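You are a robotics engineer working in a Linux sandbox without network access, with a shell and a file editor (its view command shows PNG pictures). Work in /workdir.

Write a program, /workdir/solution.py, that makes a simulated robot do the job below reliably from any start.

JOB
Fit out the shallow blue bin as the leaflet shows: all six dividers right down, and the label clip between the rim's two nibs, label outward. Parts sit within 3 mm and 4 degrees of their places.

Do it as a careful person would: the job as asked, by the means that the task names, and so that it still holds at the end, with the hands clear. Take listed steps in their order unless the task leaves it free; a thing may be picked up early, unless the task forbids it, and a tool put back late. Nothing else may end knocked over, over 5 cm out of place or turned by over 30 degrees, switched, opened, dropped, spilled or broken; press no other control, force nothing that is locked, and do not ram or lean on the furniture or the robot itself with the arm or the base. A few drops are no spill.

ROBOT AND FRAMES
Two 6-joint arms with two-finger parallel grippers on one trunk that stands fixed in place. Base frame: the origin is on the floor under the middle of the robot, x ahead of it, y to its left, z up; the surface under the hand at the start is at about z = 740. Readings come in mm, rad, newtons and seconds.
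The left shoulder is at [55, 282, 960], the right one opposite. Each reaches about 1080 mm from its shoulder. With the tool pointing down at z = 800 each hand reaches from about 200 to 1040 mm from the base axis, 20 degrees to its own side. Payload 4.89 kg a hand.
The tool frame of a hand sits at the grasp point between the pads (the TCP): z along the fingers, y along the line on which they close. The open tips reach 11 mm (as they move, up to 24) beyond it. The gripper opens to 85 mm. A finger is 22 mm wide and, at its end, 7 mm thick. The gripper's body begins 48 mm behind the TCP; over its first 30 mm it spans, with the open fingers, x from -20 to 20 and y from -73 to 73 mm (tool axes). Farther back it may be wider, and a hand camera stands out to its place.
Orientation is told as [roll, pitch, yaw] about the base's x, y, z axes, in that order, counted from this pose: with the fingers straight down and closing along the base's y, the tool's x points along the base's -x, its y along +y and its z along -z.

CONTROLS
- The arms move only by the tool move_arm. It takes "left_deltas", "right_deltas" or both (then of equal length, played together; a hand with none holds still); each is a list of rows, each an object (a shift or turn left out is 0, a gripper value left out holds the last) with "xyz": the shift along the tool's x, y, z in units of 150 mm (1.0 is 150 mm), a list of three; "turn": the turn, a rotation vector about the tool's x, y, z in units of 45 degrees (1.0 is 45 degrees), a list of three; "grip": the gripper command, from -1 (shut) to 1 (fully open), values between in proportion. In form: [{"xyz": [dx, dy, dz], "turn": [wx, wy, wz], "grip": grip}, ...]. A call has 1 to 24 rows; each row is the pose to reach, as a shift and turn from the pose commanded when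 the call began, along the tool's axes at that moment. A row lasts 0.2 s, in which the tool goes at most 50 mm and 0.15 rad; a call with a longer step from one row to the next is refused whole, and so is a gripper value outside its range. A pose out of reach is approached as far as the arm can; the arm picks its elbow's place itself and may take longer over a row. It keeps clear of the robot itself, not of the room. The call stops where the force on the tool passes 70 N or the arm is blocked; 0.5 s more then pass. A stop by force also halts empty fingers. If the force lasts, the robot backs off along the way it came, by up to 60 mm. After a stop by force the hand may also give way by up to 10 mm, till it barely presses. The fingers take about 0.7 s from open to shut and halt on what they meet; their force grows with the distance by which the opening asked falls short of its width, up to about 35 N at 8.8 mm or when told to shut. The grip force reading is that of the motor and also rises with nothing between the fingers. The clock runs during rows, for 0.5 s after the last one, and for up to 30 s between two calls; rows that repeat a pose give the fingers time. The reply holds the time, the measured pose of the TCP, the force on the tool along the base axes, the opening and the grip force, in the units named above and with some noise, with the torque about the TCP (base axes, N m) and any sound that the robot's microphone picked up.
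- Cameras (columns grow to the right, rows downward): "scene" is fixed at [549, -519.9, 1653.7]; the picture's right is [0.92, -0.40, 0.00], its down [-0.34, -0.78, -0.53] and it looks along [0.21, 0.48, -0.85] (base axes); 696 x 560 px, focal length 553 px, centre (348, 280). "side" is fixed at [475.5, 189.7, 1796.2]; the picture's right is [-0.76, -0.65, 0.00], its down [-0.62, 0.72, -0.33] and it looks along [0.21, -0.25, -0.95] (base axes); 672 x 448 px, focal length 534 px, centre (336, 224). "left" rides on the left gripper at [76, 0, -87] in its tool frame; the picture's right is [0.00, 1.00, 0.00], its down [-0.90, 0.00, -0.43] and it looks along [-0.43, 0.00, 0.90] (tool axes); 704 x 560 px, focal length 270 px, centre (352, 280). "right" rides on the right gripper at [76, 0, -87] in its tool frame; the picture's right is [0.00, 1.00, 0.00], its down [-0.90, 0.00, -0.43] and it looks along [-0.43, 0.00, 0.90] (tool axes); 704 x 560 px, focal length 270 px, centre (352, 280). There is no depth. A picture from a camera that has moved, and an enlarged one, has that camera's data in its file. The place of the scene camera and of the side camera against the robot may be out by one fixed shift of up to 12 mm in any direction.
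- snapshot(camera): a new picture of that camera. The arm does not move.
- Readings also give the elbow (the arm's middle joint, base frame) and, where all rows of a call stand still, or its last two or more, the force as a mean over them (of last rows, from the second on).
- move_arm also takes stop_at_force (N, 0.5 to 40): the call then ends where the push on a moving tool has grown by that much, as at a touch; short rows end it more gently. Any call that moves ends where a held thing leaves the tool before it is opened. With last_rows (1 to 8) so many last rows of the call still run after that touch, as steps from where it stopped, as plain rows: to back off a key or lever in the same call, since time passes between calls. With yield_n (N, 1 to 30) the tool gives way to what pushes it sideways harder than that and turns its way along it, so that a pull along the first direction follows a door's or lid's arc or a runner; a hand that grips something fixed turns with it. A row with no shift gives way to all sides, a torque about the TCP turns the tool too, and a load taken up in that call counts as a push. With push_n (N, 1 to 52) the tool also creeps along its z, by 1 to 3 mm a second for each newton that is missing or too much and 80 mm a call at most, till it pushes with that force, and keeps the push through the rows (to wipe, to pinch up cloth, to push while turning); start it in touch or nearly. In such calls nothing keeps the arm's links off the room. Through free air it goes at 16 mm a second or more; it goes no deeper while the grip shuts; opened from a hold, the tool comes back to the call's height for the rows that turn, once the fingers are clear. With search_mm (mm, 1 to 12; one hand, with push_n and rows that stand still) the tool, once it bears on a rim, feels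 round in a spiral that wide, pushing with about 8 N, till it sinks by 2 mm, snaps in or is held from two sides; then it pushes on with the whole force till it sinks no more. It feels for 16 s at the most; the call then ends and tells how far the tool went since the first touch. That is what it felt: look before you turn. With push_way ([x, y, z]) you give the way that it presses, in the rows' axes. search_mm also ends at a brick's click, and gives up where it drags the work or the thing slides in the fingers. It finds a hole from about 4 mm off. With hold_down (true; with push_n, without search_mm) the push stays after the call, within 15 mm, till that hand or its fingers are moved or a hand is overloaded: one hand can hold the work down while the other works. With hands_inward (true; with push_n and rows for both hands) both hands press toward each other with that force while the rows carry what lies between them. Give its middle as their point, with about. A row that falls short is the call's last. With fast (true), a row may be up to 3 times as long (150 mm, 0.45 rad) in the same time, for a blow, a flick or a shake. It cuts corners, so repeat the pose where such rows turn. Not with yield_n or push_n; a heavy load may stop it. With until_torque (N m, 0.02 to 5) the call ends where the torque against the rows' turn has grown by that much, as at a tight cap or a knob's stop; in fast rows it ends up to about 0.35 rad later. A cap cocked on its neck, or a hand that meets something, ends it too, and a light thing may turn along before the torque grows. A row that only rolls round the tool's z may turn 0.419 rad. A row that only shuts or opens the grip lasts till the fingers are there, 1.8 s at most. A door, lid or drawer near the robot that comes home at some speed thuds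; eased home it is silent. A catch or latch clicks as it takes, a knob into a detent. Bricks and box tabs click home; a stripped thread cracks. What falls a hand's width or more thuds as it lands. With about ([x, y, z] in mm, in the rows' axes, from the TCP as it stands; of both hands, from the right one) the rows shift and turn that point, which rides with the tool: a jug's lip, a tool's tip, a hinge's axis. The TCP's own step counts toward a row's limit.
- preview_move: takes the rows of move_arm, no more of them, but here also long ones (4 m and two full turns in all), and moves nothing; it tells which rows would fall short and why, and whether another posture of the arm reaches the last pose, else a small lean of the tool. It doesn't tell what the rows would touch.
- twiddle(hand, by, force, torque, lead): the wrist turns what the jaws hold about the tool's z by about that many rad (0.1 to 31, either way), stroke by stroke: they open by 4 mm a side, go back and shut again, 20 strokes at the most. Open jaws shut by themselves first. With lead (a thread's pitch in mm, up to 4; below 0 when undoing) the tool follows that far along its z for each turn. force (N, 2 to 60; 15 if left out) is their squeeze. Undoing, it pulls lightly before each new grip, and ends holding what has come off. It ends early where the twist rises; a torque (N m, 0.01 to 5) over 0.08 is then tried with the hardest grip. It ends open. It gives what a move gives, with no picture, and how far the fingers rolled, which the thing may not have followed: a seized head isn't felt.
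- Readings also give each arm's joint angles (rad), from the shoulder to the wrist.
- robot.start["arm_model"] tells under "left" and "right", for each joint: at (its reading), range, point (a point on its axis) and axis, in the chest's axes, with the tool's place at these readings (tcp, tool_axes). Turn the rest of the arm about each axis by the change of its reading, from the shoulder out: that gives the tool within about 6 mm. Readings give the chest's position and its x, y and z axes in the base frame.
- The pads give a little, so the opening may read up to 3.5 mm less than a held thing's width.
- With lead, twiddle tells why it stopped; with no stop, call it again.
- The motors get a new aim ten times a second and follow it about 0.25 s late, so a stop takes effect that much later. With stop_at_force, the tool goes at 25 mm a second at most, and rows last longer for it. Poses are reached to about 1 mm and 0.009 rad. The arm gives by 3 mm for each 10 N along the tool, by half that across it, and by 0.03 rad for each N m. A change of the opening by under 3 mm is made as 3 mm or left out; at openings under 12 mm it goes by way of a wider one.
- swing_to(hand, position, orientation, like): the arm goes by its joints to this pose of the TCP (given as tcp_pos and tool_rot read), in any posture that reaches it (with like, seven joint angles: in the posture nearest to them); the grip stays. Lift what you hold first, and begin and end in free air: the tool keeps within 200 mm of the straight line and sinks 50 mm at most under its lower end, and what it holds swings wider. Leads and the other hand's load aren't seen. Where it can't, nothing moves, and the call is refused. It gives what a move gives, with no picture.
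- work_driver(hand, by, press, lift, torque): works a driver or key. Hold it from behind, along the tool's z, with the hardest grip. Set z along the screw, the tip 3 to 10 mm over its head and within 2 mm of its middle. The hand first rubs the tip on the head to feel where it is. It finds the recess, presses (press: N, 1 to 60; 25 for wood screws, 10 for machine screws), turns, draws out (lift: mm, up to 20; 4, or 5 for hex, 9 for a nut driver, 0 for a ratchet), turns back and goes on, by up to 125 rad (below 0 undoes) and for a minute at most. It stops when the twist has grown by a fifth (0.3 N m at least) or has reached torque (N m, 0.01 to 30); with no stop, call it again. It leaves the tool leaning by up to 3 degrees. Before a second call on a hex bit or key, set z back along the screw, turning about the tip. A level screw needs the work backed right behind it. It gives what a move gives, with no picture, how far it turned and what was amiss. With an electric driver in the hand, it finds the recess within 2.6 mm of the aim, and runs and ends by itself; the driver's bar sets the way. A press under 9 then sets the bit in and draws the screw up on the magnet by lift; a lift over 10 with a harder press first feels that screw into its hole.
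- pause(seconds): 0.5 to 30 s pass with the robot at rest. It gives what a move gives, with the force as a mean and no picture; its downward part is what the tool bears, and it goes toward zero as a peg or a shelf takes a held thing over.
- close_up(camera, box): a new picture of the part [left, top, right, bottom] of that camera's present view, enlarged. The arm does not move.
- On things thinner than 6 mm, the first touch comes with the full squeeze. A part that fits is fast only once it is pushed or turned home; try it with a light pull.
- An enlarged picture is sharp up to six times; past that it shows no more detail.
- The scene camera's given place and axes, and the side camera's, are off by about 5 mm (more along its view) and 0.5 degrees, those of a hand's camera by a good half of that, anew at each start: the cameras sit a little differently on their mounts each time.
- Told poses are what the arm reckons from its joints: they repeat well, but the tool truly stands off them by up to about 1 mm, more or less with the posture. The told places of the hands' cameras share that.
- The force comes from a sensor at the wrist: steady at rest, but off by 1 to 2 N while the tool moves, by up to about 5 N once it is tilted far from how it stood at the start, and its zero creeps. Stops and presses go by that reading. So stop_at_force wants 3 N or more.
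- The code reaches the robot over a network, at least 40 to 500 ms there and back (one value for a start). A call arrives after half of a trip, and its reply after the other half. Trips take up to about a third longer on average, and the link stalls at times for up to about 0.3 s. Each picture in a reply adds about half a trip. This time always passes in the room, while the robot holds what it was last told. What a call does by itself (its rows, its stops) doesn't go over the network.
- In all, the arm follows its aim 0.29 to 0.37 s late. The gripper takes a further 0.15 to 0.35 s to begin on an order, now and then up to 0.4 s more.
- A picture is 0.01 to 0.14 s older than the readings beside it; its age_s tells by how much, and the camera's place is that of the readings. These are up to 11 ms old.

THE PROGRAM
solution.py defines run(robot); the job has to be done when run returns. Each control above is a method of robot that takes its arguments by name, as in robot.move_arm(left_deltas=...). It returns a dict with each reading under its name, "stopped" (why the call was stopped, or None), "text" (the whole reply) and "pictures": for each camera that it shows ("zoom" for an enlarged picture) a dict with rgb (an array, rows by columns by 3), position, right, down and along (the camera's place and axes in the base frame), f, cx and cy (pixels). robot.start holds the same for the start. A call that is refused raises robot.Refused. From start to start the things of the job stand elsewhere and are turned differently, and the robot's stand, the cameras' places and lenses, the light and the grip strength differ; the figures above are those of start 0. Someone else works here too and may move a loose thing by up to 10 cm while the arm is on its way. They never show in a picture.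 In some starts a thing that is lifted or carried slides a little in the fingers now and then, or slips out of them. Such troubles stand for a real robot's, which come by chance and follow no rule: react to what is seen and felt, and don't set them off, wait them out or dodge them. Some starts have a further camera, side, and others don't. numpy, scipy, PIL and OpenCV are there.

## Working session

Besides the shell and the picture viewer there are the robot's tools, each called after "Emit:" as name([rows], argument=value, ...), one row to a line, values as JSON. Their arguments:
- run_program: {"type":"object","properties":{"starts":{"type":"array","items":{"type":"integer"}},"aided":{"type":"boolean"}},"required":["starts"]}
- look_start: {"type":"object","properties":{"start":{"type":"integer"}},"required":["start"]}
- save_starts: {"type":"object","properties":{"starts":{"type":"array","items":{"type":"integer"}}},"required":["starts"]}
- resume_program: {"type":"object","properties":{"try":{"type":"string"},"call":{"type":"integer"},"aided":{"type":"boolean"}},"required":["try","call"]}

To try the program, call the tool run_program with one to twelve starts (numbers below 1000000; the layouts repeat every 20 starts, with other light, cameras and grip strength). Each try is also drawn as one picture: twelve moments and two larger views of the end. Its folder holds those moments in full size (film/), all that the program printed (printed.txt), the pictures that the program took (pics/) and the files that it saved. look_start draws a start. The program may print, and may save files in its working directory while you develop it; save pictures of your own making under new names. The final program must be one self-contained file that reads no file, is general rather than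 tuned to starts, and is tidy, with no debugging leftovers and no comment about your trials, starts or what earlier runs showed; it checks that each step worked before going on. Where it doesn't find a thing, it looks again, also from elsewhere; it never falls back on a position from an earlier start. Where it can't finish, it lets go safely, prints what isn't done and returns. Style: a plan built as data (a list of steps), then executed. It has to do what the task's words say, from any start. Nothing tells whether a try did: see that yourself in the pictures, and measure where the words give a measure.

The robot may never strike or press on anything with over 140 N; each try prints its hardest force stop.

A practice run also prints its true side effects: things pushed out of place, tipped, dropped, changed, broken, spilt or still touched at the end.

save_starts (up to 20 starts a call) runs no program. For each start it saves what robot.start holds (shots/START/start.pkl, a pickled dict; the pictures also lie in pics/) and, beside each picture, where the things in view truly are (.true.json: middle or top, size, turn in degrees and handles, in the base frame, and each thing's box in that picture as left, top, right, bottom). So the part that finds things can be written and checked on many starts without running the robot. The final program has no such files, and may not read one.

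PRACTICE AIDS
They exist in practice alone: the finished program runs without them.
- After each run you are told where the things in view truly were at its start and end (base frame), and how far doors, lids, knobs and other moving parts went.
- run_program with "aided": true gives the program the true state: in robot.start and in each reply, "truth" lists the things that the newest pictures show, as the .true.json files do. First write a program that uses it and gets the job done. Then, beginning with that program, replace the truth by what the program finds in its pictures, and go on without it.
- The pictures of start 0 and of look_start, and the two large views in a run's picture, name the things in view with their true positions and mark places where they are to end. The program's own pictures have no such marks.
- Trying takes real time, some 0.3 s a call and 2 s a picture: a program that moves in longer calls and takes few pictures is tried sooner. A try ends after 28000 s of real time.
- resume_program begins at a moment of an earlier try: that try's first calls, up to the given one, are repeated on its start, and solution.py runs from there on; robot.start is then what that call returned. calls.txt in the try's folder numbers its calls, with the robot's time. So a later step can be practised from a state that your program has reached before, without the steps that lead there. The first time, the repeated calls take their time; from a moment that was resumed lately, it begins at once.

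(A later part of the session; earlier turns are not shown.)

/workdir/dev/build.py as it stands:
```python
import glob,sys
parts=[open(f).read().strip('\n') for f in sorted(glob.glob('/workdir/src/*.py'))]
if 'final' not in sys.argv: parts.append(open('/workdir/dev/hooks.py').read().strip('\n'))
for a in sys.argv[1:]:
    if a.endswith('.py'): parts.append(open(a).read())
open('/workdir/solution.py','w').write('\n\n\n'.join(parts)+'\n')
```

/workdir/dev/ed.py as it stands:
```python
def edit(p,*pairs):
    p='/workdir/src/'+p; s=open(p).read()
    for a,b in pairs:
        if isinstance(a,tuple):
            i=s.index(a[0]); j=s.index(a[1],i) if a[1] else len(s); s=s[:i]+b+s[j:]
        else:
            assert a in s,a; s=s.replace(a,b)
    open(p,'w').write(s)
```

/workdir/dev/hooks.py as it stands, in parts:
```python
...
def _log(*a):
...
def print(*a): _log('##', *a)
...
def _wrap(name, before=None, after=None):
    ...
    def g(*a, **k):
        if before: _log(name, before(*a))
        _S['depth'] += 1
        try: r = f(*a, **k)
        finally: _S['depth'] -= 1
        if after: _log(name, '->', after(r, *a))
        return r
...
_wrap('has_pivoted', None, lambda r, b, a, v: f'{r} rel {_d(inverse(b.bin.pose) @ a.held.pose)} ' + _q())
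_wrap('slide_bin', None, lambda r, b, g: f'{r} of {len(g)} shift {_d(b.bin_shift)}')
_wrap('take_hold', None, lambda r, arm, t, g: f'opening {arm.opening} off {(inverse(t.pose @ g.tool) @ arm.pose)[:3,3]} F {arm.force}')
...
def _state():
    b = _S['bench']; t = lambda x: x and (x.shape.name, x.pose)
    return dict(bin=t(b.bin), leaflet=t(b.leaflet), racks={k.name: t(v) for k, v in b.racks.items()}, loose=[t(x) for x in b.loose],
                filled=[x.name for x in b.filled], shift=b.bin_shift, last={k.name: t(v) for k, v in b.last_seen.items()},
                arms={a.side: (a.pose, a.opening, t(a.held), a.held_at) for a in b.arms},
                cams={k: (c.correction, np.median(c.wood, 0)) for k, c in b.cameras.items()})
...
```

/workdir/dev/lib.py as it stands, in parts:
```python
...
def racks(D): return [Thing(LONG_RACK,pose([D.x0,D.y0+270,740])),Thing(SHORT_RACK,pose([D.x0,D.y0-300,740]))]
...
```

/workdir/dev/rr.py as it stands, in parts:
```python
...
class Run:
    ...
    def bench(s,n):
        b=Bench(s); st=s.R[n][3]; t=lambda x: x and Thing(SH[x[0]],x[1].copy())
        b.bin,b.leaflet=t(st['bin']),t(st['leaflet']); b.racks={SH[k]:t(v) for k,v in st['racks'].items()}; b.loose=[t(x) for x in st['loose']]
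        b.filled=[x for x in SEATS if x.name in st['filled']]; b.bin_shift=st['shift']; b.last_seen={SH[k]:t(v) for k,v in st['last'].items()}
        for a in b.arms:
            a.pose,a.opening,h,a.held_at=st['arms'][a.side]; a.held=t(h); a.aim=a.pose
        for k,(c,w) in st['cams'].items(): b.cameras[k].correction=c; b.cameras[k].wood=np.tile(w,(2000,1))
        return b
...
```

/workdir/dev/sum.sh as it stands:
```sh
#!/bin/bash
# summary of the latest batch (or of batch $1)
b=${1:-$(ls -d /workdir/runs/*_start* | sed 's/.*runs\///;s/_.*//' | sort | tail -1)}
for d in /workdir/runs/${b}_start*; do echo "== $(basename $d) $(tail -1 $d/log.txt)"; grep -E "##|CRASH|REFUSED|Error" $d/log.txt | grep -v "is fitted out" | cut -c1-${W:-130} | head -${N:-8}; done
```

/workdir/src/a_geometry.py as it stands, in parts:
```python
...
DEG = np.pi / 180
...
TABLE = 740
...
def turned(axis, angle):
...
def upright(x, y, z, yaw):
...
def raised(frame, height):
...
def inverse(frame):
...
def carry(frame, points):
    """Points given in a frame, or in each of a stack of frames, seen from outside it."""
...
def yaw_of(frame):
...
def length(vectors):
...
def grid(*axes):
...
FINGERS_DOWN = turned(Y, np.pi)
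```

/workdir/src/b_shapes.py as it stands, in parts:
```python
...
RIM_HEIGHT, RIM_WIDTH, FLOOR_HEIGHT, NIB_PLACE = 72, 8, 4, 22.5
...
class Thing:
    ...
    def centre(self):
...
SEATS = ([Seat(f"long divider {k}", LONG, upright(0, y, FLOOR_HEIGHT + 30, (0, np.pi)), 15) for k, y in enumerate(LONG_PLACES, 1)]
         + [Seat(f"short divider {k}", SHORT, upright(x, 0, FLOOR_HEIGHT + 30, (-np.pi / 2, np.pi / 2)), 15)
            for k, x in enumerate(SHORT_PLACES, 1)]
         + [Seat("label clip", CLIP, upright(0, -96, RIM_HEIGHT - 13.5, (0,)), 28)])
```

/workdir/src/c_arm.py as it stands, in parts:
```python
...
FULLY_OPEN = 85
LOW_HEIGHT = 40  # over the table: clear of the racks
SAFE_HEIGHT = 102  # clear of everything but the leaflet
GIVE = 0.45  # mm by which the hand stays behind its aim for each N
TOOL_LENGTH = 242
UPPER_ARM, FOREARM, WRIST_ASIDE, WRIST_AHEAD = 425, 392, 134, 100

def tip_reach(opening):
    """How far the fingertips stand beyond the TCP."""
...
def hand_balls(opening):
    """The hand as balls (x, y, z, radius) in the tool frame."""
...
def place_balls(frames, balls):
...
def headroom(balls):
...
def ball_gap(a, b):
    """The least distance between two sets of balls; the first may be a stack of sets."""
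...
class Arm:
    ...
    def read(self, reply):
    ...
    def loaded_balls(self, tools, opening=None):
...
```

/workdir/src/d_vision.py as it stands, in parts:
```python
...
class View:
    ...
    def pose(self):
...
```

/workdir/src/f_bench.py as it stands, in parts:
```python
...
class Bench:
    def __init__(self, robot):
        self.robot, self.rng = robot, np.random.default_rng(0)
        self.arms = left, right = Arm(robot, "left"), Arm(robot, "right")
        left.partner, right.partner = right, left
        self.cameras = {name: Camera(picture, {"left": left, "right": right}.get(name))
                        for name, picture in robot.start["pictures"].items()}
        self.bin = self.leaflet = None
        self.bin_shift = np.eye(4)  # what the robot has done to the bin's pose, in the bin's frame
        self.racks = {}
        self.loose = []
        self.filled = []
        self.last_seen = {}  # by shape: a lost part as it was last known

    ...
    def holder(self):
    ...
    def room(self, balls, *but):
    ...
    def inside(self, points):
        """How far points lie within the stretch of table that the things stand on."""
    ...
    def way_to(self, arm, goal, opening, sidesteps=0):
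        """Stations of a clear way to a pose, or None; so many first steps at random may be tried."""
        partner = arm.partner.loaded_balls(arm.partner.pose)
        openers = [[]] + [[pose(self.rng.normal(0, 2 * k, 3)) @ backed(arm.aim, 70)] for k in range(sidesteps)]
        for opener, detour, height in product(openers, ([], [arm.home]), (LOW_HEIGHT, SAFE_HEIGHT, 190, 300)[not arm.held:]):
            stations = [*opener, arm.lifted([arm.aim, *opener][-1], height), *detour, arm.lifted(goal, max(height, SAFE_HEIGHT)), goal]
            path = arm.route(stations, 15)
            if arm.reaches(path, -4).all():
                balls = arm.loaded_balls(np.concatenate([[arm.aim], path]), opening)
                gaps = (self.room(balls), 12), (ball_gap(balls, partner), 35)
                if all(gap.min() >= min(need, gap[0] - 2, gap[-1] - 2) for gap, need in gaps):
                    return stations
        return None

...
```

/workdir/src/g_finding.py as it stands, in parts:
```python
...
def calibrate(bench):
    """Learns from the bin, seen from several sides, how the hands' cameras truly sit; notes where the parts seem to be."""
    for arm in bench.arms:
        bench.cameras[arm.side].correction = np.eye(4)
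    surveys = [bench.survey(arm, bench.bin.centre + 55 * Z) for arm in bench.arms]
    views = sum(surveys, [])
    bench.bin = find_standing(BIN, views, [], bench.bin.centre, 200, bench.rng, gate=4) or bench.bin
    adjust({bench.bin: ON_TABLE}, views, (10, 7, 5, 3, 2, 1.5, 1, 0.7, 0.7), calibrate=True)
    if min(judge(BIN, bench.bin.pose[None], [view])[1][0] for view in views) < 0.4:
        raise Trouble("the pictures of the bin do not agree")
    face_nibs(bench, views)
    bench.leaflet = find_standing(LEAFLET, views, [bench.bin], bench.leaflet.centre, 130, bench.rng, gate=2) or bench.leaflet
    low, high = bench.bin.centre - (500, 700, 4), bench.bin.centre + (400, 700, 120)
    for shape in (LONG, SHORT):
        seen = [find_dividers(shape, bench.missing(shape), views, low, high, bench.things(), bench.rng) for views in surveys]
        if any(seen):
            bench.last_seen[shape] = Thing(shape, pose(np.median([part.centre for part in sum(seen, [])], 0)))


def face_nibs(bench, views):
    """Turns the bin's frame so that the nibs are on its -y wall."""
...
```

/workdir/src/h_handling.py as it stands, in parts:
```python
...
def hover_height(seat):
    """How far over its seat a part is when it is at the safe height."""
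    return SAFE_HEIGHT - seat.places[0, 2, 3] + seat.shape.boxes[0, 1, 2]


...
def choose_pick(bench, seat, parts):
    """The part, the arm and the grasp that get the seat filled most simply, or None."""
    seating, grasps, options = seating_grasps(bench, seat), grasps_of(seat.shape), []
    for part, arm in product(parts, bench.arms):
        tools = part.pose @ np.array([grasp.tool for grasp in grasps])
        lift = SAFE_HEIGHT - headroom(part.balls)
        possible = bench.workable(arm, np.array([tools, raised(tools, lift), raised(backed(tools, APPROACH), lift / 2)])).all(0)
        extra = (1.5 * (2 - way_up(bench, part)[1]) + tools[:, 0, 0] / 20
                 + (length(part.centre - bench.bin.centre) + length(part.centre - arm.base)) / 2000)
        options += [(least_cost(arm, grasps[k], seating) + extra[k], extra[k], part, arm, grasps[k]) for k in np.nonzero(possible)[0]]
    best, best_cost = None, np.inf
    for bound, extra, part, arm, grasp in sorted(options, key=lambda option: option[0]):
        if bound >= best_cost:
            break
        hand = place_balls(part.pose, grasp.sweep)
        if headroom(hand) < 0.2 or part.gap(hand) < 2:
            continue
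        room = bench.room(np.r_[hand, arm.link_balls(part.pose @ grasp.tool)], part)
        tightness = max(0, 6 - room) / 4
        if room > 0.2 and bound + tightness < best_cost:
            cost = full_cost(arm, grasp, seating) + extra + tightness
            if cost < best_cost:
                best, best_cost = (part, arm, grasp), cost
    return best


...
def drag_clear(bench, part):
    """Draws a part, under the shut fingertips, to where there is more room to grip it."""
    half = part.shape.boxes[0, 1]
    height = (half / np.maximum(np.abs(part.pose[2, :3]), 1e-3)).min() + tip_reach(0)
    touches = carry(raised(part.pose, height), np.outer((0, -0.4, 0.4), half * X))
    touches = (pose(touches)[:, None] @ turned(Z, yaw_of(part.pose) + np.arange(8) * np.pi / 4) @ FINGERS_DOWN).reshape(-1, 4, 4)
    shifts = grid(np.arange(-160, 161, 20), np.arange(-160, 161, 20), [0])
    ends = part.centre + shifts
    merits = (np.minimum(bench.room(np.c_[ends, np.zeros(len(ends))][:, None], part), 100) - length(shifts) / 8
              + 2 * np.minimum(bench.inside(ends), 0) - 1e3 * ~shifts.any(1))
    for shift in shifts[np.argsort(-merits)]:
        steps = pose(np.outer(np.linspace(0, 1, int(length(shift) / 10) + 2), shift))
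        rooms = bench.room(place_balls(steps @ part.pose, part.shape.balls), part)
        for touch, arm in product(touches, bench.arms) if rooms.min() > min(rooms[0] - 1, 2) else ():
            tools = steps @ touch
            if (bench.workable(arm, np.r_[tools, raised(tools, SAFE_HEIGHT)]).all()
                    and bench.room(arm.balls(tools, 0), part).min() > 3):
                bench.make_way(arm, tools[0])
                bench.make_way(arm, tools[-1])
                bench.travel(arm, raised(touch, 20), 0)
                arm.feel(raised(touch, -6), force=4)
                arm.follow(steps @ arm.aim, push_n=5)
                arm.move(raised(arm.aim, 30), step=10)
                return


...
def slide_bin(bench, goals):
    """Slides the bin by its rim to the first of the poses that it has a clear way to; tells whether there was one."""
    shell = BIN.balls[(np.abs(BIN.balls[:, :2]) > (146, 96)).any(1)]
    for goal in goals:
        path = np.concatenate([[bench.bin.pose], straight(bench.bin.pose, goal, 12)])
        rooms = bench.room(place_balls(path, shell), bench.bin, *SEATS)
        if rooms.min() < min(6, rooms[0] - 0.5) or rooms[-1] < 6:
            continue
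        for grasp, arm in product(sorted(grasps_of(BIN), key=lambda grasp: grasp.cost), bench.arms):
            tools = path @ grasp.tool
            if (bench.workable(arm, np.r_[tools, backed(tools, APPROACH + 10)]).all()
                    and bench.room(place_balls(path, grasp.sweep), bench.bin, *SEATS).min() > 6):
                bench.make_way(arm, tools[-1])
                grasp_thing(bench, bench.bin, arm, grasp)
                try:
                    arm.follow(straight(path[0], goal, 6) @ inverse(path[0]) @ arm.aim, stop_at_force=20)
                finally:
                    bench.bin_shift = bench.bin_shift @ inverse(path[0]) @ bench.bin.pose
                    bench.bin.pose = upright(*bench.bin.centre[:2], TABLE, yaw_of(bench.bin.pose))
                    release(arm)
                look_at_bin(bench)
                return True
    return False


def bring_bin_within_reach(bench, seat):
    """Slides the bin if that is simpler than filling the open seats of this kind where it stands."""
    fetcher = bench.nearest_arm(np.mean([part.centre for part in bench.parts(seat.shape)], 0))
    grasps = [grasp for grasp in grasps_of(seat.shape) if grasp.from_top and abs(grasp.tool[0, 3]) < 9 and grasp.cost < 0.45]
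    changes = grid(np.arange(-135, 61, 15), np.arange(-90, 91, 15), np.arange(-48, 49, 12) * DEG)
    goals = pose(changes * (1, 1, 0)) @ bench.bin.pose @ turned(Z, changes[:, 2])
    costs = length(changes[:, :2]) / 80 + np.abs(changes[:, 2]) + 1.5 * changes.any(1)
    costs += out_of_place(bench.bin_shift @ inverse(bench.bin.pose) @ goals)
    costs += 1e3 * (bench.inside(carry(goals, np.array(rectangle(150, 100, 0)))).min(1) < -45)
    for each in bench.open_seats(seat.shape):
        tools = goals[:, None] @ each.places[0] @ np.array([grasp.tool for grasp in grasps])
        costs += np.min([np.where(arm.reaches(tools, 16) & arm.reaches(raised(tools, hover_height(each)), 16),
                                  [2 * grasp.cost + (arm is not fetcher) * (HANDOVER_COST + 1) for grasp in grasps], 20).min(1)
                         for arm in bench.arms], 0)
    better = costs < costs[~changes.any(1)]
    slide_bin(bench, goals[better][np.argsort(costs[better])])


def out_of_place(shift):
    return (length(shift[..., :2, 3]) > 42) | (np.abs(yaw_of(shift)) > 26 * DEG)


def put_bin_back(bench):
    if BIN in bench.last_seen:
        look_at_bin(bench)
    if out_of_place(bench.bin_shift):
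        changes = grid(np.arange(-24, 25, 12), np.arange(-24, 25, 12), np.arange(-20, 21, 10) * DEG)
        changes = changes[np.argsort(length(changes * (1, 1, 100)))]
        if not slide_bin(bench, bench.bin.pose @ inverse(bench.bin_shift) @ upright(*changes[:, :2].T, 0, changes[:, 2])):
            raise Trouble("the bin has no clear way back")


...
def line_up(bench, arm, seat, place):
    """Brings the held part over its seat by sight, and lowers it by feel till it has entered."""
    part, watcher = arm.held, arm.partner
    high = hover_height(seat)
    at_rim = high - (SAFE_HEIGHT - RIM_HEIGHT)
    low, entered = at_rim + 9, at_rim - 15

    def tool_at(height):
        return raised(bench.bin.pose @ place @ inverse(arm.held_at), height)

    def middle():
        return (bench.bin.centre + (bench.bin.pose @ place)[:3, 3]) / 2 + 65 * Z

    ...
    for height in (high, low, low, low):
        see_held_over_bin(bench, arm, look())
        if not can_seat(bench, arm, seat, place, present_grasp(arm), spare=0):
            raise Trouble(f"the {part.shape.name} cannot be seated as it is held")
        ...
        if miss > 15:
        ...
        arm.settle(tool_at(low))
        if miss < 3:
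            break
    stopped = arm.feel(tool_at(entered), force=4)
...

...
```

```bash
cd /workdir && grep -n "bin_shift\|SAFE_HEIGHT" src/*.py | cut -c1-110 | wc -l; cat > dev/e1.py <<'E'
from ed import edit
edit('c_arm.py',
 ('''SAFE_HEIGHT = 102  # clear of everything but the leaflet
''','''SAFE_HEIGHT = 102  # clear of everything but the leaflet
CARRY_HEIGHT = 122  # clear even if the load sinks in the fingers
SAG = 35  # by how much it may sink
'''))
edit('f_bench.py',
 ('''        self.bin = self.leaflet = None
        self.bin_shift = np.eye(4)  # what the robot has done to the bin's pose, in the bin's frame
''','''        self.bin = self.bin_home = self.leaflet = None
'''),
 ('''        for opener, detour, height in product(openers, ([], [arm.home]), (LOW_HEIGHT, SAFE_HEIGHT, 190, 300)[not arm.held:]):
''','''        heights = (LOW_HEIGHT, 80, CARRY_HEIGHT, 190, 300) if arm.held else (SAFE_HEIGHT, 190, 300)
        for opener, detour, height in product(openers, ([], [arm.home]), heights):
'''),
 ('''                balls = arm.loaded_balls(np.concatenate([[arm.aim], path]), opening)
                gaps = (self.room(balls), 12), (ball_gap(balls, partner), 35)
''','''                tools = np.concatenate([[arm.aim], path])
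                balls = arm.loaded_balls(tools, opening)
                gaps = [(self.room(balls), 12), (ball_gap(balls, partner), 35)]
                if arm.held:
                    sunk = place_balls(raised(tools @ arm.held_at, -SAG), arm.held.shape.balls)
                    gaps.append((self.room(sunk, *self.racks.values()), 12))
'''))
edit('g_finding.py',
 ('''    face_nibs(bench, views)
''','''    face_nibs(bench, views)
    bench.bin_home = bench.bin.pose
'''))
edit('h_handling.py',
 ('''    """How far over its seat a part is when it is at the safe height."""
    return SAFE_HEIGHT -''','''    """How far over its seat a part is when it is at the height for carrying."""
    return CARRY_HEIGHT -'''),
 ('lift = SAFE_HEIGHT - headroom(part.balls)','lift = CARRY_HEIGHT - headroom(part.balls)'),
 ('at_rim = high - (SAFE_HEIGHT - RIM_HEIGHT)','at_rim = high - (CARRY_HEIGHT - RIM_HEIGHT)'),
 ('''        if miss < 3:
            break''','''        if height == low and miss < 3:
            break'''),
 ('''    shifts = grid(np.arange(-160, 161, 20), np.arange(-160, 161, 20), [0])
    ends = part.centre + shifts
    merits = (np.minimum(bench.room(np.c_[ends, np.zeros(len(ends))][:, None], part), 100) - length(shifts) / 8
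              + 2 * np.minimum(bench.inside(ends), 0) - 1e3 * ~shifts.any(1))
''','''    shifts = carry(turned(Z, yaw_of(part.pose) + np.arange(0, 360, 15) * DEG), np.outer(np.arange(25, 201, 25), X)).reshape(-1, 3)
    ends = part.centre + shifts
    merits = (np.minimum(bench.room(np.c_[ends, np.zeros(len(ends))][:, None], part), 100) - length(shifts) / 8
              + 2 * np.minimum(bench.inside(ends), 0))
'''),
 ('if rooms.min() > min(rooms[0] - 1, 2) else ()','if rooms.min() > min(rooms[0], 0) - 2 else ()'),
 ('''                    bench.bin_shift = bench.bin_shift @ inverse(path[0]) @ bench.bin.pose
''',''),
 ('out_of_place(bench.bin_shift @ inverse(bench.bin.pose) @ goals)','out_of_place(bench, goals)'),
 ('''def out_of_place(shift):
    return (length(shift[..., :2, 3]) > 42)''','''def out_of_place(bench, poses):
    shift = inverse(bench.bin_home) @ poses
    return (length(shift[..., :2, 3]) > 43)'''),
 ('if out_of_place(bench.bin_shift):','if out_of_place(bench, bench.bin.pose):'),
 ('bench.bin.pose @ inverse(bench.bin_shift) @ upright','bench.bin_home @ upright'))
E
cd dev && python e1.py && sed -i 's/shift {_d(b.bin_shift)}/shift {_d(inverse(b.bin_home) @ b.bin.pose)}/; s/shift=b.bin_shift/home=b.bin_home/' hooks.py && sed -i "s/b.bin_shift=st\['shift'\]/b.bin_home=st.get('home',b.bin and b.bin.pose)/" rr.py && python - <<'E'
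import re
s=open('hooks.py').read()
s=s.replace("_wrap('slide_bin', None, lambda r, b, g: f'{r} of","_wrap('slide_bin', None, lambda r, b, g: len(g) and f'{r} of")
s=s.replace("if after: _log(name, '->', after(r, *a))","text = after and after(r, *a)\n        if text: _log(name, '->', text)")
open('hooks.py','w').write(s)
E
cat > mc.py <<'E'
"""random fallen parts: is there a pick, or a drag that leads to one?"""
from rr import *
import rr
from collections import Counter
rng=np.random.default_rng(int(sys.argv[1])); C=Counter()
class Done(Exception): pass
runs=[Run(n) for n in (100,102,104,105,107,108,109,111,53,54,56,59)]
for trial in range(int(sys.argv[2])):
    r=runs[rng.integers(len(runs))]; k=int(rng.integers(6)); seat=SEATS[k]
    n=next(n for n in range(50,len(r.R)) if len(r.R[n][3]['filled'])==k and any(a[2] and a[2][0]==seat.shape.name for a in r.R[n][3]['arms'].values()))
    b=r.bench(n); start=b.holder.held.centre.copy()
    for a in b.arms: a.held=None; a.pose=a.aim=a.home
    while True:
        c=start+(b.bin.centre-start)*rng.uniform(0,0.8)+rng.normal(0,35,3)
        p=upright(c[0],c[1],TABLE+100,rng.normal(0,0.4))@turned(X,rng.choice([-1,1])*rng.choice([90,90,90,rng.uniform(20,160)])*DEG)
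        part=Thing(seat.shape,raised(p,-headroom(place_balls(p,seat.shape.balls))))
        g=b.room(part.balls); flat=abs(p[2,1])>0.9999
        if g>0 and (flat or g<3) and b.inside(part.centre)>-40: break
    b.loose.append(part); hist=[]; t=time.time()
    for attempt in range(4):
        ch=choose_pick(b,seat,[part])
        if ch: break
        moved=[]
        b.travel=lambda arm,goal,o=None: setattr(arm,'aim',goal); b.make_way=lambda *a:None
        for a in b.arms: a.feel=a.move=lambda *x,**k:None; a.follow=lambda path,**k: moved.append(path[-1][:3,3]-path[0][:3,3])
        drag_clear(b,part); hist.append(moved[0].round() if moved else None)
        if not moved: break
        part.pose=pose(moved[0])@part.pose
        if not flat and b.room(part.balls,part)>12:
            part.pose=upright(*part.centre[:2],TABLE+1.5,yaw_of(part.pose))@turned(X,np.pi/2); flat=True
    C[(len(hist),bool(ch))]+=1
    if not ch: print(r.folder[-3:],seat,part,hist,f'{time.time()-t:.0f}s',flush=True)
print(C)
E
(python mc.py 1 60 > /tmp/o1 2>&1 & python mc.py 2 60 > /tmp/o2 2>&1; wait); cat /tmp/o1 /tmp/o2 | cut -c1-220 | tail -30
```

```text
17
t59 short divider 4 short divider [812.8 -24.9 753.7] yaw 22.4 tilt 64.6 [array([92., 38.,  0.]), array([15., 20.,  0.]), array([  3., -25.,   0.]), array([-3., 25.,  0.])] 13s
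Counter({(0, True): 47, (1, True): 11, (4, False): 1, (3, True): 1})
100 long divider 1 long divider [778.2 225.5 741.5] yaw -11.9 tilt 90.0 [array([24., -5.,  0.]), array([25.,  1.,  0.]), array([24., -5.,  0.]), array([-24.,   5.,   0.])] 8s
t54 short divider 1 short divider [ 756.2 -182.2  768.1] yaw 16.6 tilt 21.1 [None] 5s
Counter({(0, True): 45, (1, True): 13, (4, False): 1, (1, False): 1})
```

```bash
cd /workdir && cat > dev/e1.py <<'E'
from ed import edit
edit('h_handling.py',
 ('''    ends = part.centre + shifts
    merits = (np.minimum(bench.room(np.c_[ends, np.zeros(len(ends))][:, None], part), 100) - length(shifts) / 8
              + 2 * np.minimum(bench.inside(ends), 0))
''','''    astride = pose(shifts) @ upright(*part.centre[:2], TABLE + tip_reach(FULLY_OPEN), yaw_of(part.pose)) @ FINGERS_DOWN
    rooms = bench.room(place_balls(astride, hand_balls(FULLY_OPEN)), part)
    merits = 60 * (rooms > 0) + np.minimum(rooms, 10) - length(shifts) / 8 + np.minimum(bench.inside(part.centre + shifts), 0)
'''))
E
cd dev && python e1.py; (python mc.py 1 80 > /tmp/o1 2>&1 & python mc.py 2 80 > /tmp/o2 2>&1; wait); cat /tmp/o1 /tmp/o2 | cut -c1-220 | tail -30; cd ..; python dev/build.py
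```

```text
100 short divider 3 short divider [ 930.1 -128.   741.5] yaw -3.0 tilt 90.0 [array([119., -39.,   0.]), array([25., -1.,  0.]), array([-5., 24.,  0.]), array([ -1., -25.,   0.])] 10s
t59 short divider 4 short divider [807.2 -21.7 753.7] yaw 22.4 tilt 64.6 [array([46., 19.,  0.]), array([23., 10.,  0.]), array([23., 10.,  0.]), array([10., 23.,  0.])] 11s
Counter({(0, True): 64, (1, True): 13, (4, False): 2, (2, True): 1})
t54 short divider 1 short divider [ 756.2 -182.2  768.1] yaw 16.6 tilt 21.1 [None] 5s
t56 long divider 2 long divider [705.4 351.  753.5] yaw -2.1 tilt 115.0 [array([-72.,  22.,   0.]), array([25., -1.,  0.]), array([-25.,   1.,   0.]), array([25., -1.,  0.])] 5s
108 short divider 1 short divider [ 530.5 -208.9  743.6] yaw -5.2 tilt 85.9 [array([-124.,   11.,    0.]), array([-25.,   2.,   0.]), array([25., -2.,  0.]), array([-25.,   2.,   0.])] 9s
t56 long divider 1 long divider [993.8 355.7 746. ] yaw 6.0 tilt 81.0 [array([75.,  8.,  0.]), array([25.,  3.,  0.]), array([25.,  3.,  0.]), array([25.,  3.,  0.])] 6s
t56 long divider 1 long divider [962.8 320.2 753.1] yaw -17.1 tilt 66.0 [array([ 48., -15.,   0.]), array([22., 12.,  0.]), array([24., -7.,  0.]), array([-24.,   7.,   0.])] 6s
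Counter({(0, True): 61, (1, True): 13, (4, False): 4, (2, True): 1, (1, False): 1})
```

Emit:
run_program(starts=[112,113,114,115,116,117,118,119,121,123,126,130])

```text
start 112: the program ran to its end; ended at 2462 s after 1395 calls; force stops 0; side effects: grid clip on the floor; picture: runs/015_start112/film.png
truly, at the start (base frame, mm): shallow kitting bin middle [892.0, 115.0, 778.0], turned -96.0 degrees; long divider middle [860.0, 398.0, 774.0], turned 0.0 degrees; long divider middle [841.0, 294.0, 770.0], turned -1.0 degrees; short divider middle [860.0, -125.0, 774.0], turned 0.0 degrees; short divider middle [860.0, -175.0, 774.0], turned 0.0 degrees; short divider middle [860.0, -225.0, 774.0], turned 0.0 degrees; short divider middle [860.0, -275.0, 774.0], turned 0.0 degrees; label clip middle [812.0, 547.0, 756.0], turned -48.0 degrees
truly, at the end (base frame, mm): shallow kitting bin middle [861.0, 85.0, 778.0], turned -85.0 degrees; long divider middle [830.0, 83.0, 774.0], turned 95.0 degrees; long divider middle [892.0, 88.0, 774.0], turned -85.0 degrees; short divider middle [853.0, 170.0, 774.0], turned 5.0 degrees; short divider middle [858.0, 114.0, 774.0], turned 5.0 degrees; short divider middle [864.0, 57.0, 774.0], turned 5.0 degrees; short divider middle [869.0, 0.0, 774.0], turned -175.0 degrees; label clip middle [627.0, 620.0, 16.0], turned 153.0 degrees

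start 113: the program ran to its end; ended at 450 s after 229 calls; force stops 0; side effects: none; picture: runs/015_start113/film.png
truly, at the start (base frame, mm): shallow kitting bin middle [815.0, 34.0, 778.0], turned 162.0 degrees; long divider middle [926.0, 325.0, 770.0], turned -13.0 degrees; long divider middle [814.0, 212.0, 770.0], turned 4.0 degrees; short divider middle [810.0, -225.0, 774.0], turned 0.0 degrees; short divider middle [810.0, -275.0, 774.0], turned 0.0 degrees; short divider middle [810.0, -325.0, 774.0], turned 0.0 degrees; short divider middle [810.0, -375.0, 774.0], turned 0.0 degrees; label clip middle [805.0, 464.0, 756.0], turned -111.0 degrees
truly, at the end (base frame, mm): shallow kitting bin middle [816.0, 33.0, 778.0], turned 162.0 degrees; long divider middle [806.0, 4.0, 774.0], turned -18.0 degrees; long divider middle [825.0, 63.0, 774.0], turned -18.0 degrees; short divider middle [897.0, 7.0, 774.0], turned -108.0 degrees; short divider middle [843.0, 25.0, 774.0], turned -108.0 degrees; short divider middle [789.0, 42.0, 774.0], turned 72.0 degrees; short divider middle [735.0, 59.0, 774.0], turned 72.0 degrees; label clip middle [845.0, 124.0, 799.0], turned 162.0 degrees

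start 114: the program ran to its end; ended at 412 s after 229 calls; force stops 0; side effects: none; picture: runs/015_start114/film.png
truly, at the start (base frame, mm): shallow kitting bin middle [713.0, -22.0, 778.0], turned 106.0 degrees; long divider middle [766.0, 248.0, 774.0], turned 0.0 degrees; long divider middle [747.0, 170.0, 770.0], turned 1.0 degrees; short divider middle [760.0, -275.0, 774.0], turned 0.0 degrees; short divider middle [760.0, -325.0, 774.0], turned 0.0 degrees; short divider middle [760.0, -375.0, 774.0], turned 0.0 degrees; short divider middle [760.0, -425.0, 774.0], turned 0.0 degrees; label clip middle [672.0, 316.0, 756.0], turned 84.0 degrees
truly, at the end (base frame, mm): shallow kitting bin middle [713.0, -23.0, 778.0], turned 106.0 degrees; long divider middle [744.0, -14.0, 774.0], turned -74.0 degrees; long divider middle [684.0, -31.0, 774.0], turned -74.0 degrees; short divider middle [738.0, -105.0, 774.0], turned 16.0 degrees; short divider middle [722.0, -50.0, 774.0], turned 16.0 degrees; short divider middle [706.0, 4.0, 774.0], turned 16.0 degrees; short divider middle [691.0, 59.0, 774.0], turned 16.0 degrees; label clip middle [806.0, 4.0, 799.0], turned 106.0 degrees

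start 115: the program ran to its end; ended at 580 s after 290 calls; force stops 0; side effects: none; picture: runs/015_start115/film.png
truly, at the start (base frame, mm): shallow kitting bin middle [656.0, 122.0, 778.0], turned 46.0 degrees; long divider middle [631.0, 356.0, 770.0], turned -7.0 degrees; long divider middle [660.0, 392.0, 774.0], turned 0.0 degrees; short divider middle [660.0, -75.0, 774.0], turned 0.0 degrees; short divider middle [660.0, -125.0, 774.0], turned 0.0 degrees; short divider middle [660.0, -175.0, 774.0], turned 0.0 degrees; short divider middle [660.0, -225.0, 774.0], turned 0.0 degrees; label clip middle [558.0, 521.0, 756.0], turned 27.0 degrees
truly, at the end (base frame, mm): shallow kitting bin middle [643.0, 123.0, 778.0], turned 34.0 degrees; long divider middle [626.0, 149.0, 774.0], turned 34.0 degrees; long divider middle [661.0, 97.0, 774.0], turned 34.0 degrees; short divider middle [572.0, 75.0, 774.0], turned -56.0 degrees; short divider middle [713.0, 172.0, 774.0], turned -56.0 degrees; short divider middle [667.0, 139.0, 774.0], turned -56.0 degrees; short divider middle [620.0, 107.0, 774.0], turned -56.0 degrees; label clip middle [697.0, 43.0, 799.0], turned 34.0 degrees

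start 116: the program ran to its end; ended at 408 s after 226 calls; force stops 0; side effects: none; picture: runs/015_start116/film.png
truly, at the start (base frame, mm): shallow kitting bin middle [803.0, 130.0, 778.0], turned -78.0 degrees; long divider middle [759.0, 484.0, 770.0], turned 15.0 degrees; long divider middle [879.0, 329.0, 770.0], turned 3.0 degrees; short divider middle [810.0, -75.0, 774.0], turned 0.0 degrees; short divider middle [810.0, -125.0, 774.0], turned 0.0 degrees; short divider middle [810.0, -175.0, 774.0], turned 0.0 degrees; short divider middle [810.0, -225.0, 774.0], turned 0.0 degrees; label clip middle [741.0, 564.0, 756.0], turned 91.0 degrees
truly, at the end (base frame, mm): shallow kitting bin middle [803.0, 130.0, 778.0], turned -78.0 degrees; long divider middle [773.0, 124.0, 774.0], turned -78.0 degrees; long divider middle [834.0, 136.0, 774.0], turned -78.0 degrees; short divider middle [786.0, 213.0, 774.0], turned 11.0 degrees; short divider middle [798.0, 158.0, 774.0], turned 12.0 degrees; short divider middle [810.0, 102.0, 774.0], turned -168.0 degrees; short divider middle [820.0, 47.0, 774.0], turned 12.0 degrees; label clip middle [710.0, 109.0, 799.0], turned -78.0 degrees

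start 117: the program ran to its end; ended at 521 s after 250 calls; force stops 0; side effects: none; picture: runs/015_start117/film.png
truly, at the start (base frame, mm): shallow kitting bin middle [825.0, 32.0, 778.0], turned 80.0 degrees; long divider middle [810.0, 298.0, 774.0], turned 0.0 degrees; long divider middle [810.0, 242.0, 774.0], turned 0.0 degrees; short divider middle [810.0, -225.0, 774.0], turned 0.0 degrees; short divider middle [810.0, -275.0, 774.0], turned 0.0 degrees; short divider middle [810.0, -325.0, 774.0], turned 0.0 degrees; short divider middle [810.0, -375.0, 774.0], turned 0.0 degrees; label clip middle [796.0, 396.0, 756.0], turned -73.0 degrees
truly, at the end (base frame, mm): shallow kitting bin middle [829.0, 32.0, 778.0], turned 104.0 degrees; long divider middle [799.0, 26.0, 774.0], turned 104.0 degrees; long divider middle [860.0, 40.0, 774.0], turned -76.0 degrees; short divider middle [850.0, -50.0, 774.0], turned 13.0 degrees; short divider middle [836.0, 5.0, 774.0], turned 13.0 degrees; short divider middle [823.0, 61.0, 774.0], turned -167.0 degrees; short divider middle [810.0, 116.0, 774.0], turned -166.0 degrees; label clip middle [923.0, 55.0, 799.0], turned 103.0 degrees

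start 118: the program ran to its end; ended at 574 s after 292 calls; force stops 0; side effects: none; picture: runs/015_start118/film.png
truly, at the start (base frame, mm): shallow kitting bin middle [734.0, -77.0, 778.0], turned 89.0 degrees; long divider middle [674.0, 145.0, 770.0], turned -1.0 degrees; long divider middle [710.0, 192.0, 774.0], turned 0.0 degrees; short divider middle [710.0, -275.0, 774.0], turned 0.0 degrees; short divider middle [710.0, -325.0, 774.0], turned 0.0 degrees; short divider middle [710.0, -375.0, 774.0], turned 0.0 degrees; short divider middle [710.0, -425.0, 774.0], turned 0.0 degrees; label clip middle [794.0, 356.0, 756.0], turned 114.0 degrees
truly, at the end (base frame, mm): shallow kitting bin middle [735.0, -77.0, 778.0], turned 89.0 degrees; long divider middle [766.0, -78.0, 774.0], turned 89.0 degrees; long divider middle [704.0, -77.0, 774.0], turned 89.0 degrees; short divider middle [735.0, -49.0, 774.0], turned -1.0 degrees; short divider middle [736.0, 8.0, 774.0], turned -1.0 degrees; short divider middle [734.0, -162.0, 774.0], turned -1.0 degrees; short divider middle [735.0, -105.0, 774.0], turned -1.0 degrees; label clip middle [830.0, -78.0, 799.0], turned 89.0 degrees

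start 119: the program ran to its end; ended at 487 s after 258 calls; force stops 0; side effects: none; picture: runs/015_start119/film.png
truly, at the start (base frame, mm): shallow kitting bin middle [691.0, 118.0, 778.0], turned -138.0 degrees; long divider middle [698.0, 435.0, 770.0], turned -5.0 degrees; long divider middle [660.0, 342.0, 774.0], turned 0.0 degrees; short divider middle [660.0, -125.0, 774.0], turned 0.0 degrees; short divider middle [660.0, -175.0, 774.0], turned 0.0 degrees; short divider middle [660.0, -225.0, 774.0], turned 0.0 degrees; short divider middle [660.0, -275.0, 774.0], turned 0.0 degrees; label clip middle [697.0, 541.0, 756.0], turned -155.0 degrees
truly, at the end (base frame, mm): shallow kitting bin middle [663.0, 90.0, 778.0], turned -138.0 degrees; long divider middle [684.0, 67.0, 774.0], turned 42.0 degrees; long divider middle [642.0, 113.0, 774.0], turned 42.0 degrees; short divider middle [727.0, 147.0, 774.0], turned -48.0 degrees; short divider middle [684.0, 109.0, 774.0], turned -48.0 degrees; short divider middle [642.0, 71.0, 774.0], turned -48.0 degrees; short divider middle [600.0, 33.0, 774.0], turned -48.0 degrees; label clip middle [598.0, 161.0, 799.0], turned -138.0 degrees

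start 121: the program ran to its end; ended at 612 s after 306 calls; force stops 0; side effects: none; picture: runs/015_start121/film.png
truly, at the start (base frame, mm): shallow kitting bin middle [855.0, 113.0, 778.0], turned 25.0 degrees; long divider middle [888.0, 426.0, 770.0], turned -6.0 degrees; long divider middle [860.0, 342.0, 774.0], turned 0.0 degrees; short divider middle [860.0, -125.0, 774.0], turned 0.0 degrees; short divider middle [860.0, -175.0, 774.0], turned 0.0 degrees; short divider middle [860.0, -225.0, 774.0], turned 0.0 degrees; short divider middle [860.0, -275.0, 774.0], turned 0.0 degrees; label clip middle [697.0, 408.0, 756.0], turned 158.0 degrees
truly, at the end (base frame, mm): shallow kitting bin middle [858.0, 110.0, 778.0], turned 25.0 degrees; long divider middle [846.0, 138.0, 774.0], turned 25.0 degrees; long divider middle [871.0, 82.0, 774.0], turned 25.0 degrees; short divider middle [781.0, 74.0, 774.0], turned 115.0 degrees; short divider middle [832.0, 98.0, 774.0], turned 115.0 degrees; short divider middle [884.0, 121.0, 774.0], turned 115.0 degrees; short divider middle [936.0, 145.0, 774.0], turned -65.0 degrees; label clip middle [899.0, 23.0, 799.0], turned 25.0 degrees

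start 123: the program ran to its end; ended at 491 s after 271 calls; force stops 0; side effects: none; picture: runs/015_start123/film.png
truly, at the start (base frame, mm): shallow kitting bin middle [834.0, 37.0, 778.0], turned -2.0 degrees; long divider middle [810.0, 298.0, 774.0], turned 0.0 degrees; long divider middle [799.0, 179.0, 770.0], turned -1.0 degrees; short divider middle [810.0, -225.0, 774.0], turned 0.0 degrees; short divider middle [810.0, -275.0, 774.0], turned 0.0 degrees; short divider middle [810.0, -325.0, 774.0], turned 0.0 degrees; short divider middle [810.0, -375.0, 774.0], turned 0.0 degrees; label clip middle [825.0, 385.0, 756.0], turned 151.0 degrees
truly, at the end (base frame, mm): shallow kitting bin middle [836.0, 39.0, 778.0], turned -25.0 degrees; long divider middle [823.0, 11.0, 774.0], turned -25.0 degrees; long divider middle [850.0, 67.0, 774.0], turned -25.0 degrees; short divider middle [759.0, 76.0, 774.0], turned 65.0 degrees; short divider middle [811.0, 52.0, 774.0], turned 65.0 degrees; short divider middle [862.0, 27.0, 774.0], turned 64.0 degrees; short divider middle [914.0, 2.0, 774.0], turned -115.0 degrees; label clip middle [795.0, -48.0, 799.0], turned -26.0 degrees

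start 126: the program ran to its end; ended at 597 s after 280 calls; force stops 0; side effects: none; picture: runs/015_start126/film.png
truly, at the start (base frame, mm): shallow kitting bin middle [873.0, 84.0, 778.0], turned -143.0 degrees; long divider middle [860.0, 398.0, 774.0], turned 0.0 degrees; long divider middle [928.0, 286.0, 741.0], turned 18.0 degrees; short divider middle [860.0, -125.0, 774.0], turned 0.0 degrees; short divider middle [860.0, -175.0, 774.0], turned 0.0 degrees; short divider middle [860.0, -225.0, 774.0], turned 0.0 degrees; short divider middle [860.0, -275.0, 774.0], turned 0.0 degrees; label clip middle [827.0, 485.0, 756.0], turned -81.0 degrees
truly, at the end (base frame, mm): shallow kitting bin middle [882.0, 92.0, 778.0], turned -142.0 degrees; long divider middle [863.0, 116.0, 774.0], turned 38.0 degrees; long divider middle [901.0, 68.0, 774.0], turned 38.0 degrees; short divider middle [860.0, 74.0, 774.0], turned -52.0 degrees; short divider middle [949.0, 145.0, 774.0], turned -52.0 degrees; short divider middle [904.0, 110.0, 774.0], turned 128.0 degrees; short divider middle [815.0, 39.0, 774.0], turned -52.0 degrees; label clip middle [824.0, 168.0, 799.0], turned -142.0 degrees

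start 130: the program ran to its end; ended at 655 s after 313 calls; force stops 0; side effects: none; picture: runs/015_start130/film.png
truly, at the start (base frame, mm): shallow kitting bin middle [808.0, 21.0, 778.0], turned 115.0 degrees; long divider middle [760.0, 298.0, 774.0], turned 0.0 degrees; long divider middle [773.0, 219.0, 770.0], turned 0.0 degrees; short divider middle [760.0, -225.0, 774.0], turned 0.0 degrees; short divider middle [760.0, -275.0, 774.0], turned 0.0 degrees; short divider middle [760.0, -325.0, 774.0], turned 0.0 degrees; short divider middle [760.0, -375.0, 774.0], turned 0.0 degrees; label clip middle [732.0, 364.0, 756.0], turned -145.0 degrees
truly, at the end (base frame, mm): shallow kitting bin middle [808.0, 21.0, 778.0], turned 115.0 degrees; long divider middle [836.0, 35.0, 774.0], turned -65.0 degrees; long divider middle [780.0, 8.0, 774.0], turned -65.0 degrees; short divider middle [844.0, -55.0, 774.0], turned 25.0 degrees; short divider middle [821.0, -4.0, 774.0], turned 25.0 degrees; short divider middle [797.0, 47.0, 774.0], turned 25.0 degrees; short divider middle [772.0, 98.0, 774.0], turned 25.0 degrees; label clip middle [895.0, 63.0, 799.0], turned 115.0 degrees
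```

```bash
cd /workdir && N=6 dev/sum.sh
```

```text
== 015_start112 1395 cpu 124 s, 342 MB
224 ## fit label clip: the label clip is not where it was seen
246 ## fit label clip: the label clip slipped out of the fingers
345 ## fit label clip: the label clip lay where no hand could grip it
480 ## fit label clip: the label clip lay where no hand could grip it
635 ## fit label clip: no label clip is to be found
745 ## fit label clip: no label clip is to be found
== 015_start113 229 cpu 31 s, 293 MB
== 015_start114 229 cpu 33 s, 291 MB
== 015_start115 290 cpu 47 s, 300 MB
146 ## fit short divider 2: the short divider slipped out of the fingers
210 ## fit short divider 4: the short divider did not come between the fingers
== 015_start116 226 cpu 32 s, 295 MB
== 015_start117 250 cpu 32 s, 294 MB
== 015_start118 292 cpu 42 s, 295 MB
199 ## fit short divider 3: the short divider is not where it was seen
== 015_start119 258 cpu 37 s, 293 MB
 94 ## fit long divider 2: the long divider did not enter its place
== 015_start121 306 cpu 37 s, 303 MB
189 ## fit short divider 4: the short divider slipped out of the fingers
245 ## fit label clip: the label clip slipped out of the fingers
== 015_start123 271 cpu 35 s, 301 MB
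223 ## fit label clip: the label clip is not where it was seen
== 015_start126 280 cpu 38 s, 299 MB
 76 ## fit long divider 2: the long divider lay where no hand could grip it
== 015_start130 313 cpu 39 s, 301 MB
 81 ## fit long divider 2: the long divider slipped out of the fingers
210 ## fit short divider 4: the short divider did not enter its place
237 ## fit label clip: the label clip slipped out of the fingers
```

```bash
cd /workdir && wc -l src/*.py && cat dev/lg.sh && dev/lg.sh 112 215 490 | cut -c1-220 | head -120
```

```text
  121 src/a_geometry.py
  168 src/b_shapes.py
  181 src/c_arm.py
  518 src/d_vision.py
   80 src/e_grasps.py
  143 src/f_bench.py
  199 src/g_finding.py
  389 src/h_handling.py
   61 src/i_plan.py
 1860 total
#!/bin/bash
d=$(ls -d /workdir/runs/*_start$1 | tail -1)
awk -v a=$2 -v b=$3 '$1>=a && $1<=b' $d/log.txt | sed 's/see_held_over_bin ->/S/;s/  */ /g;s/ 740. \] /] /;s/ t0.0 wob/ w/;s/ divider//g' | cut -c1-${W:-170}
216 has_pivoted -> False rel [85. 0.9 86.9] y90.1 t0.0 0.97/0.74
217 > right [868. 0.1 795.9] F [0.7 0. 0.5] the force on the tool change
218 > right [868.2 0.3 795.8] F [-2.3 -1.6 15.4] push 
219 release short[868.1 -0.1 773.8] y5.3 t0.1
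221 grasp_thing (label[811.6 547.2 756.5] y-47.7 t0.0, left, G([ 0. 0. 12.7] z[0.0, 0.0, -1.0] w17 o37 c-0.02))
224 ## fit label clip: the label clip is not where it was seen
224 find_parts (label clip)
236 find_clip -> label[784.9 493.2 756.3] y-54.8 t0.3 0.84/0.86
236 grasp_thing (label[784.9 493.2 756.5] y-54.8 t0.0, left, G([ 0. 0. 12.7] z[0.0, 0.0, -1.0] w17 o37 c-0.02))
242 take_hold -> opening 17.2 off [-0.4 -0.2 -0.1] F [0.7 0.5 0.5]
243 line_up (left, label clip, [ 0. -96. 58.5] y0.0 t0.0)
246 > left [774.7 268.6 889.3] F [ 0.8 0.6 -0.3] the held thing left the tool
246 ## fit label clip: the label clip slipped out of the fingers
246 find_parts (label clip)
259 find_clip -> None 0.79/0.85 0.08/0.67
265 find_clip -> None 0.13/0.83
272 find_standing -> bin[859.4 83.9] y95.2 t0.0 0.71/0.83 0.74/0.83
289 find_clip -> None 0.08/1.00
295 find_clip -> None 0.00/1.00
321 find_clip -> None 0.90/0.91 0.08/1.00
327 find_clip -> None 0.03/1.00
339 find_clip -> None 0.37/0.78
345 find_clip -> label[1159.7 276.4 800.3] y45.1 t164.5 0.44/0.67
345 drag_clear (label[1159.7 276.4 800.3] y45.1 t164.5)
345 ## fit label clip: the label clip lay where no hand could grip it
345 find_parts (label clip)
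357 find_clip -> None 0.25/0.58
363 find_clip -> None 0.66/1.00
387 find_clip -> None 0.00/0.33
393 find_clip -> None 0.65/0.75
413 find_clip -> None 0.60/0.67
419 find_clip -> None 0.28/0.39
438 find_clip -> None 0.86/0.92 0.00/0.67
444 find_clip -> None 0.01/0.83
456 find_clip -> None 0.00/1.00
462 find_clip -> None 0.35/0.83
480 find_clip -> label[1164. 269.1 806.5] y-32.0 t90.3 0.48/1.00
480 drag_clear (label[1164. 269.1 806.5] y-32.0 t90.3)
480 ## fit label clip: the label clip lay where no hand could grip it
480 find_parts (label clip)
```

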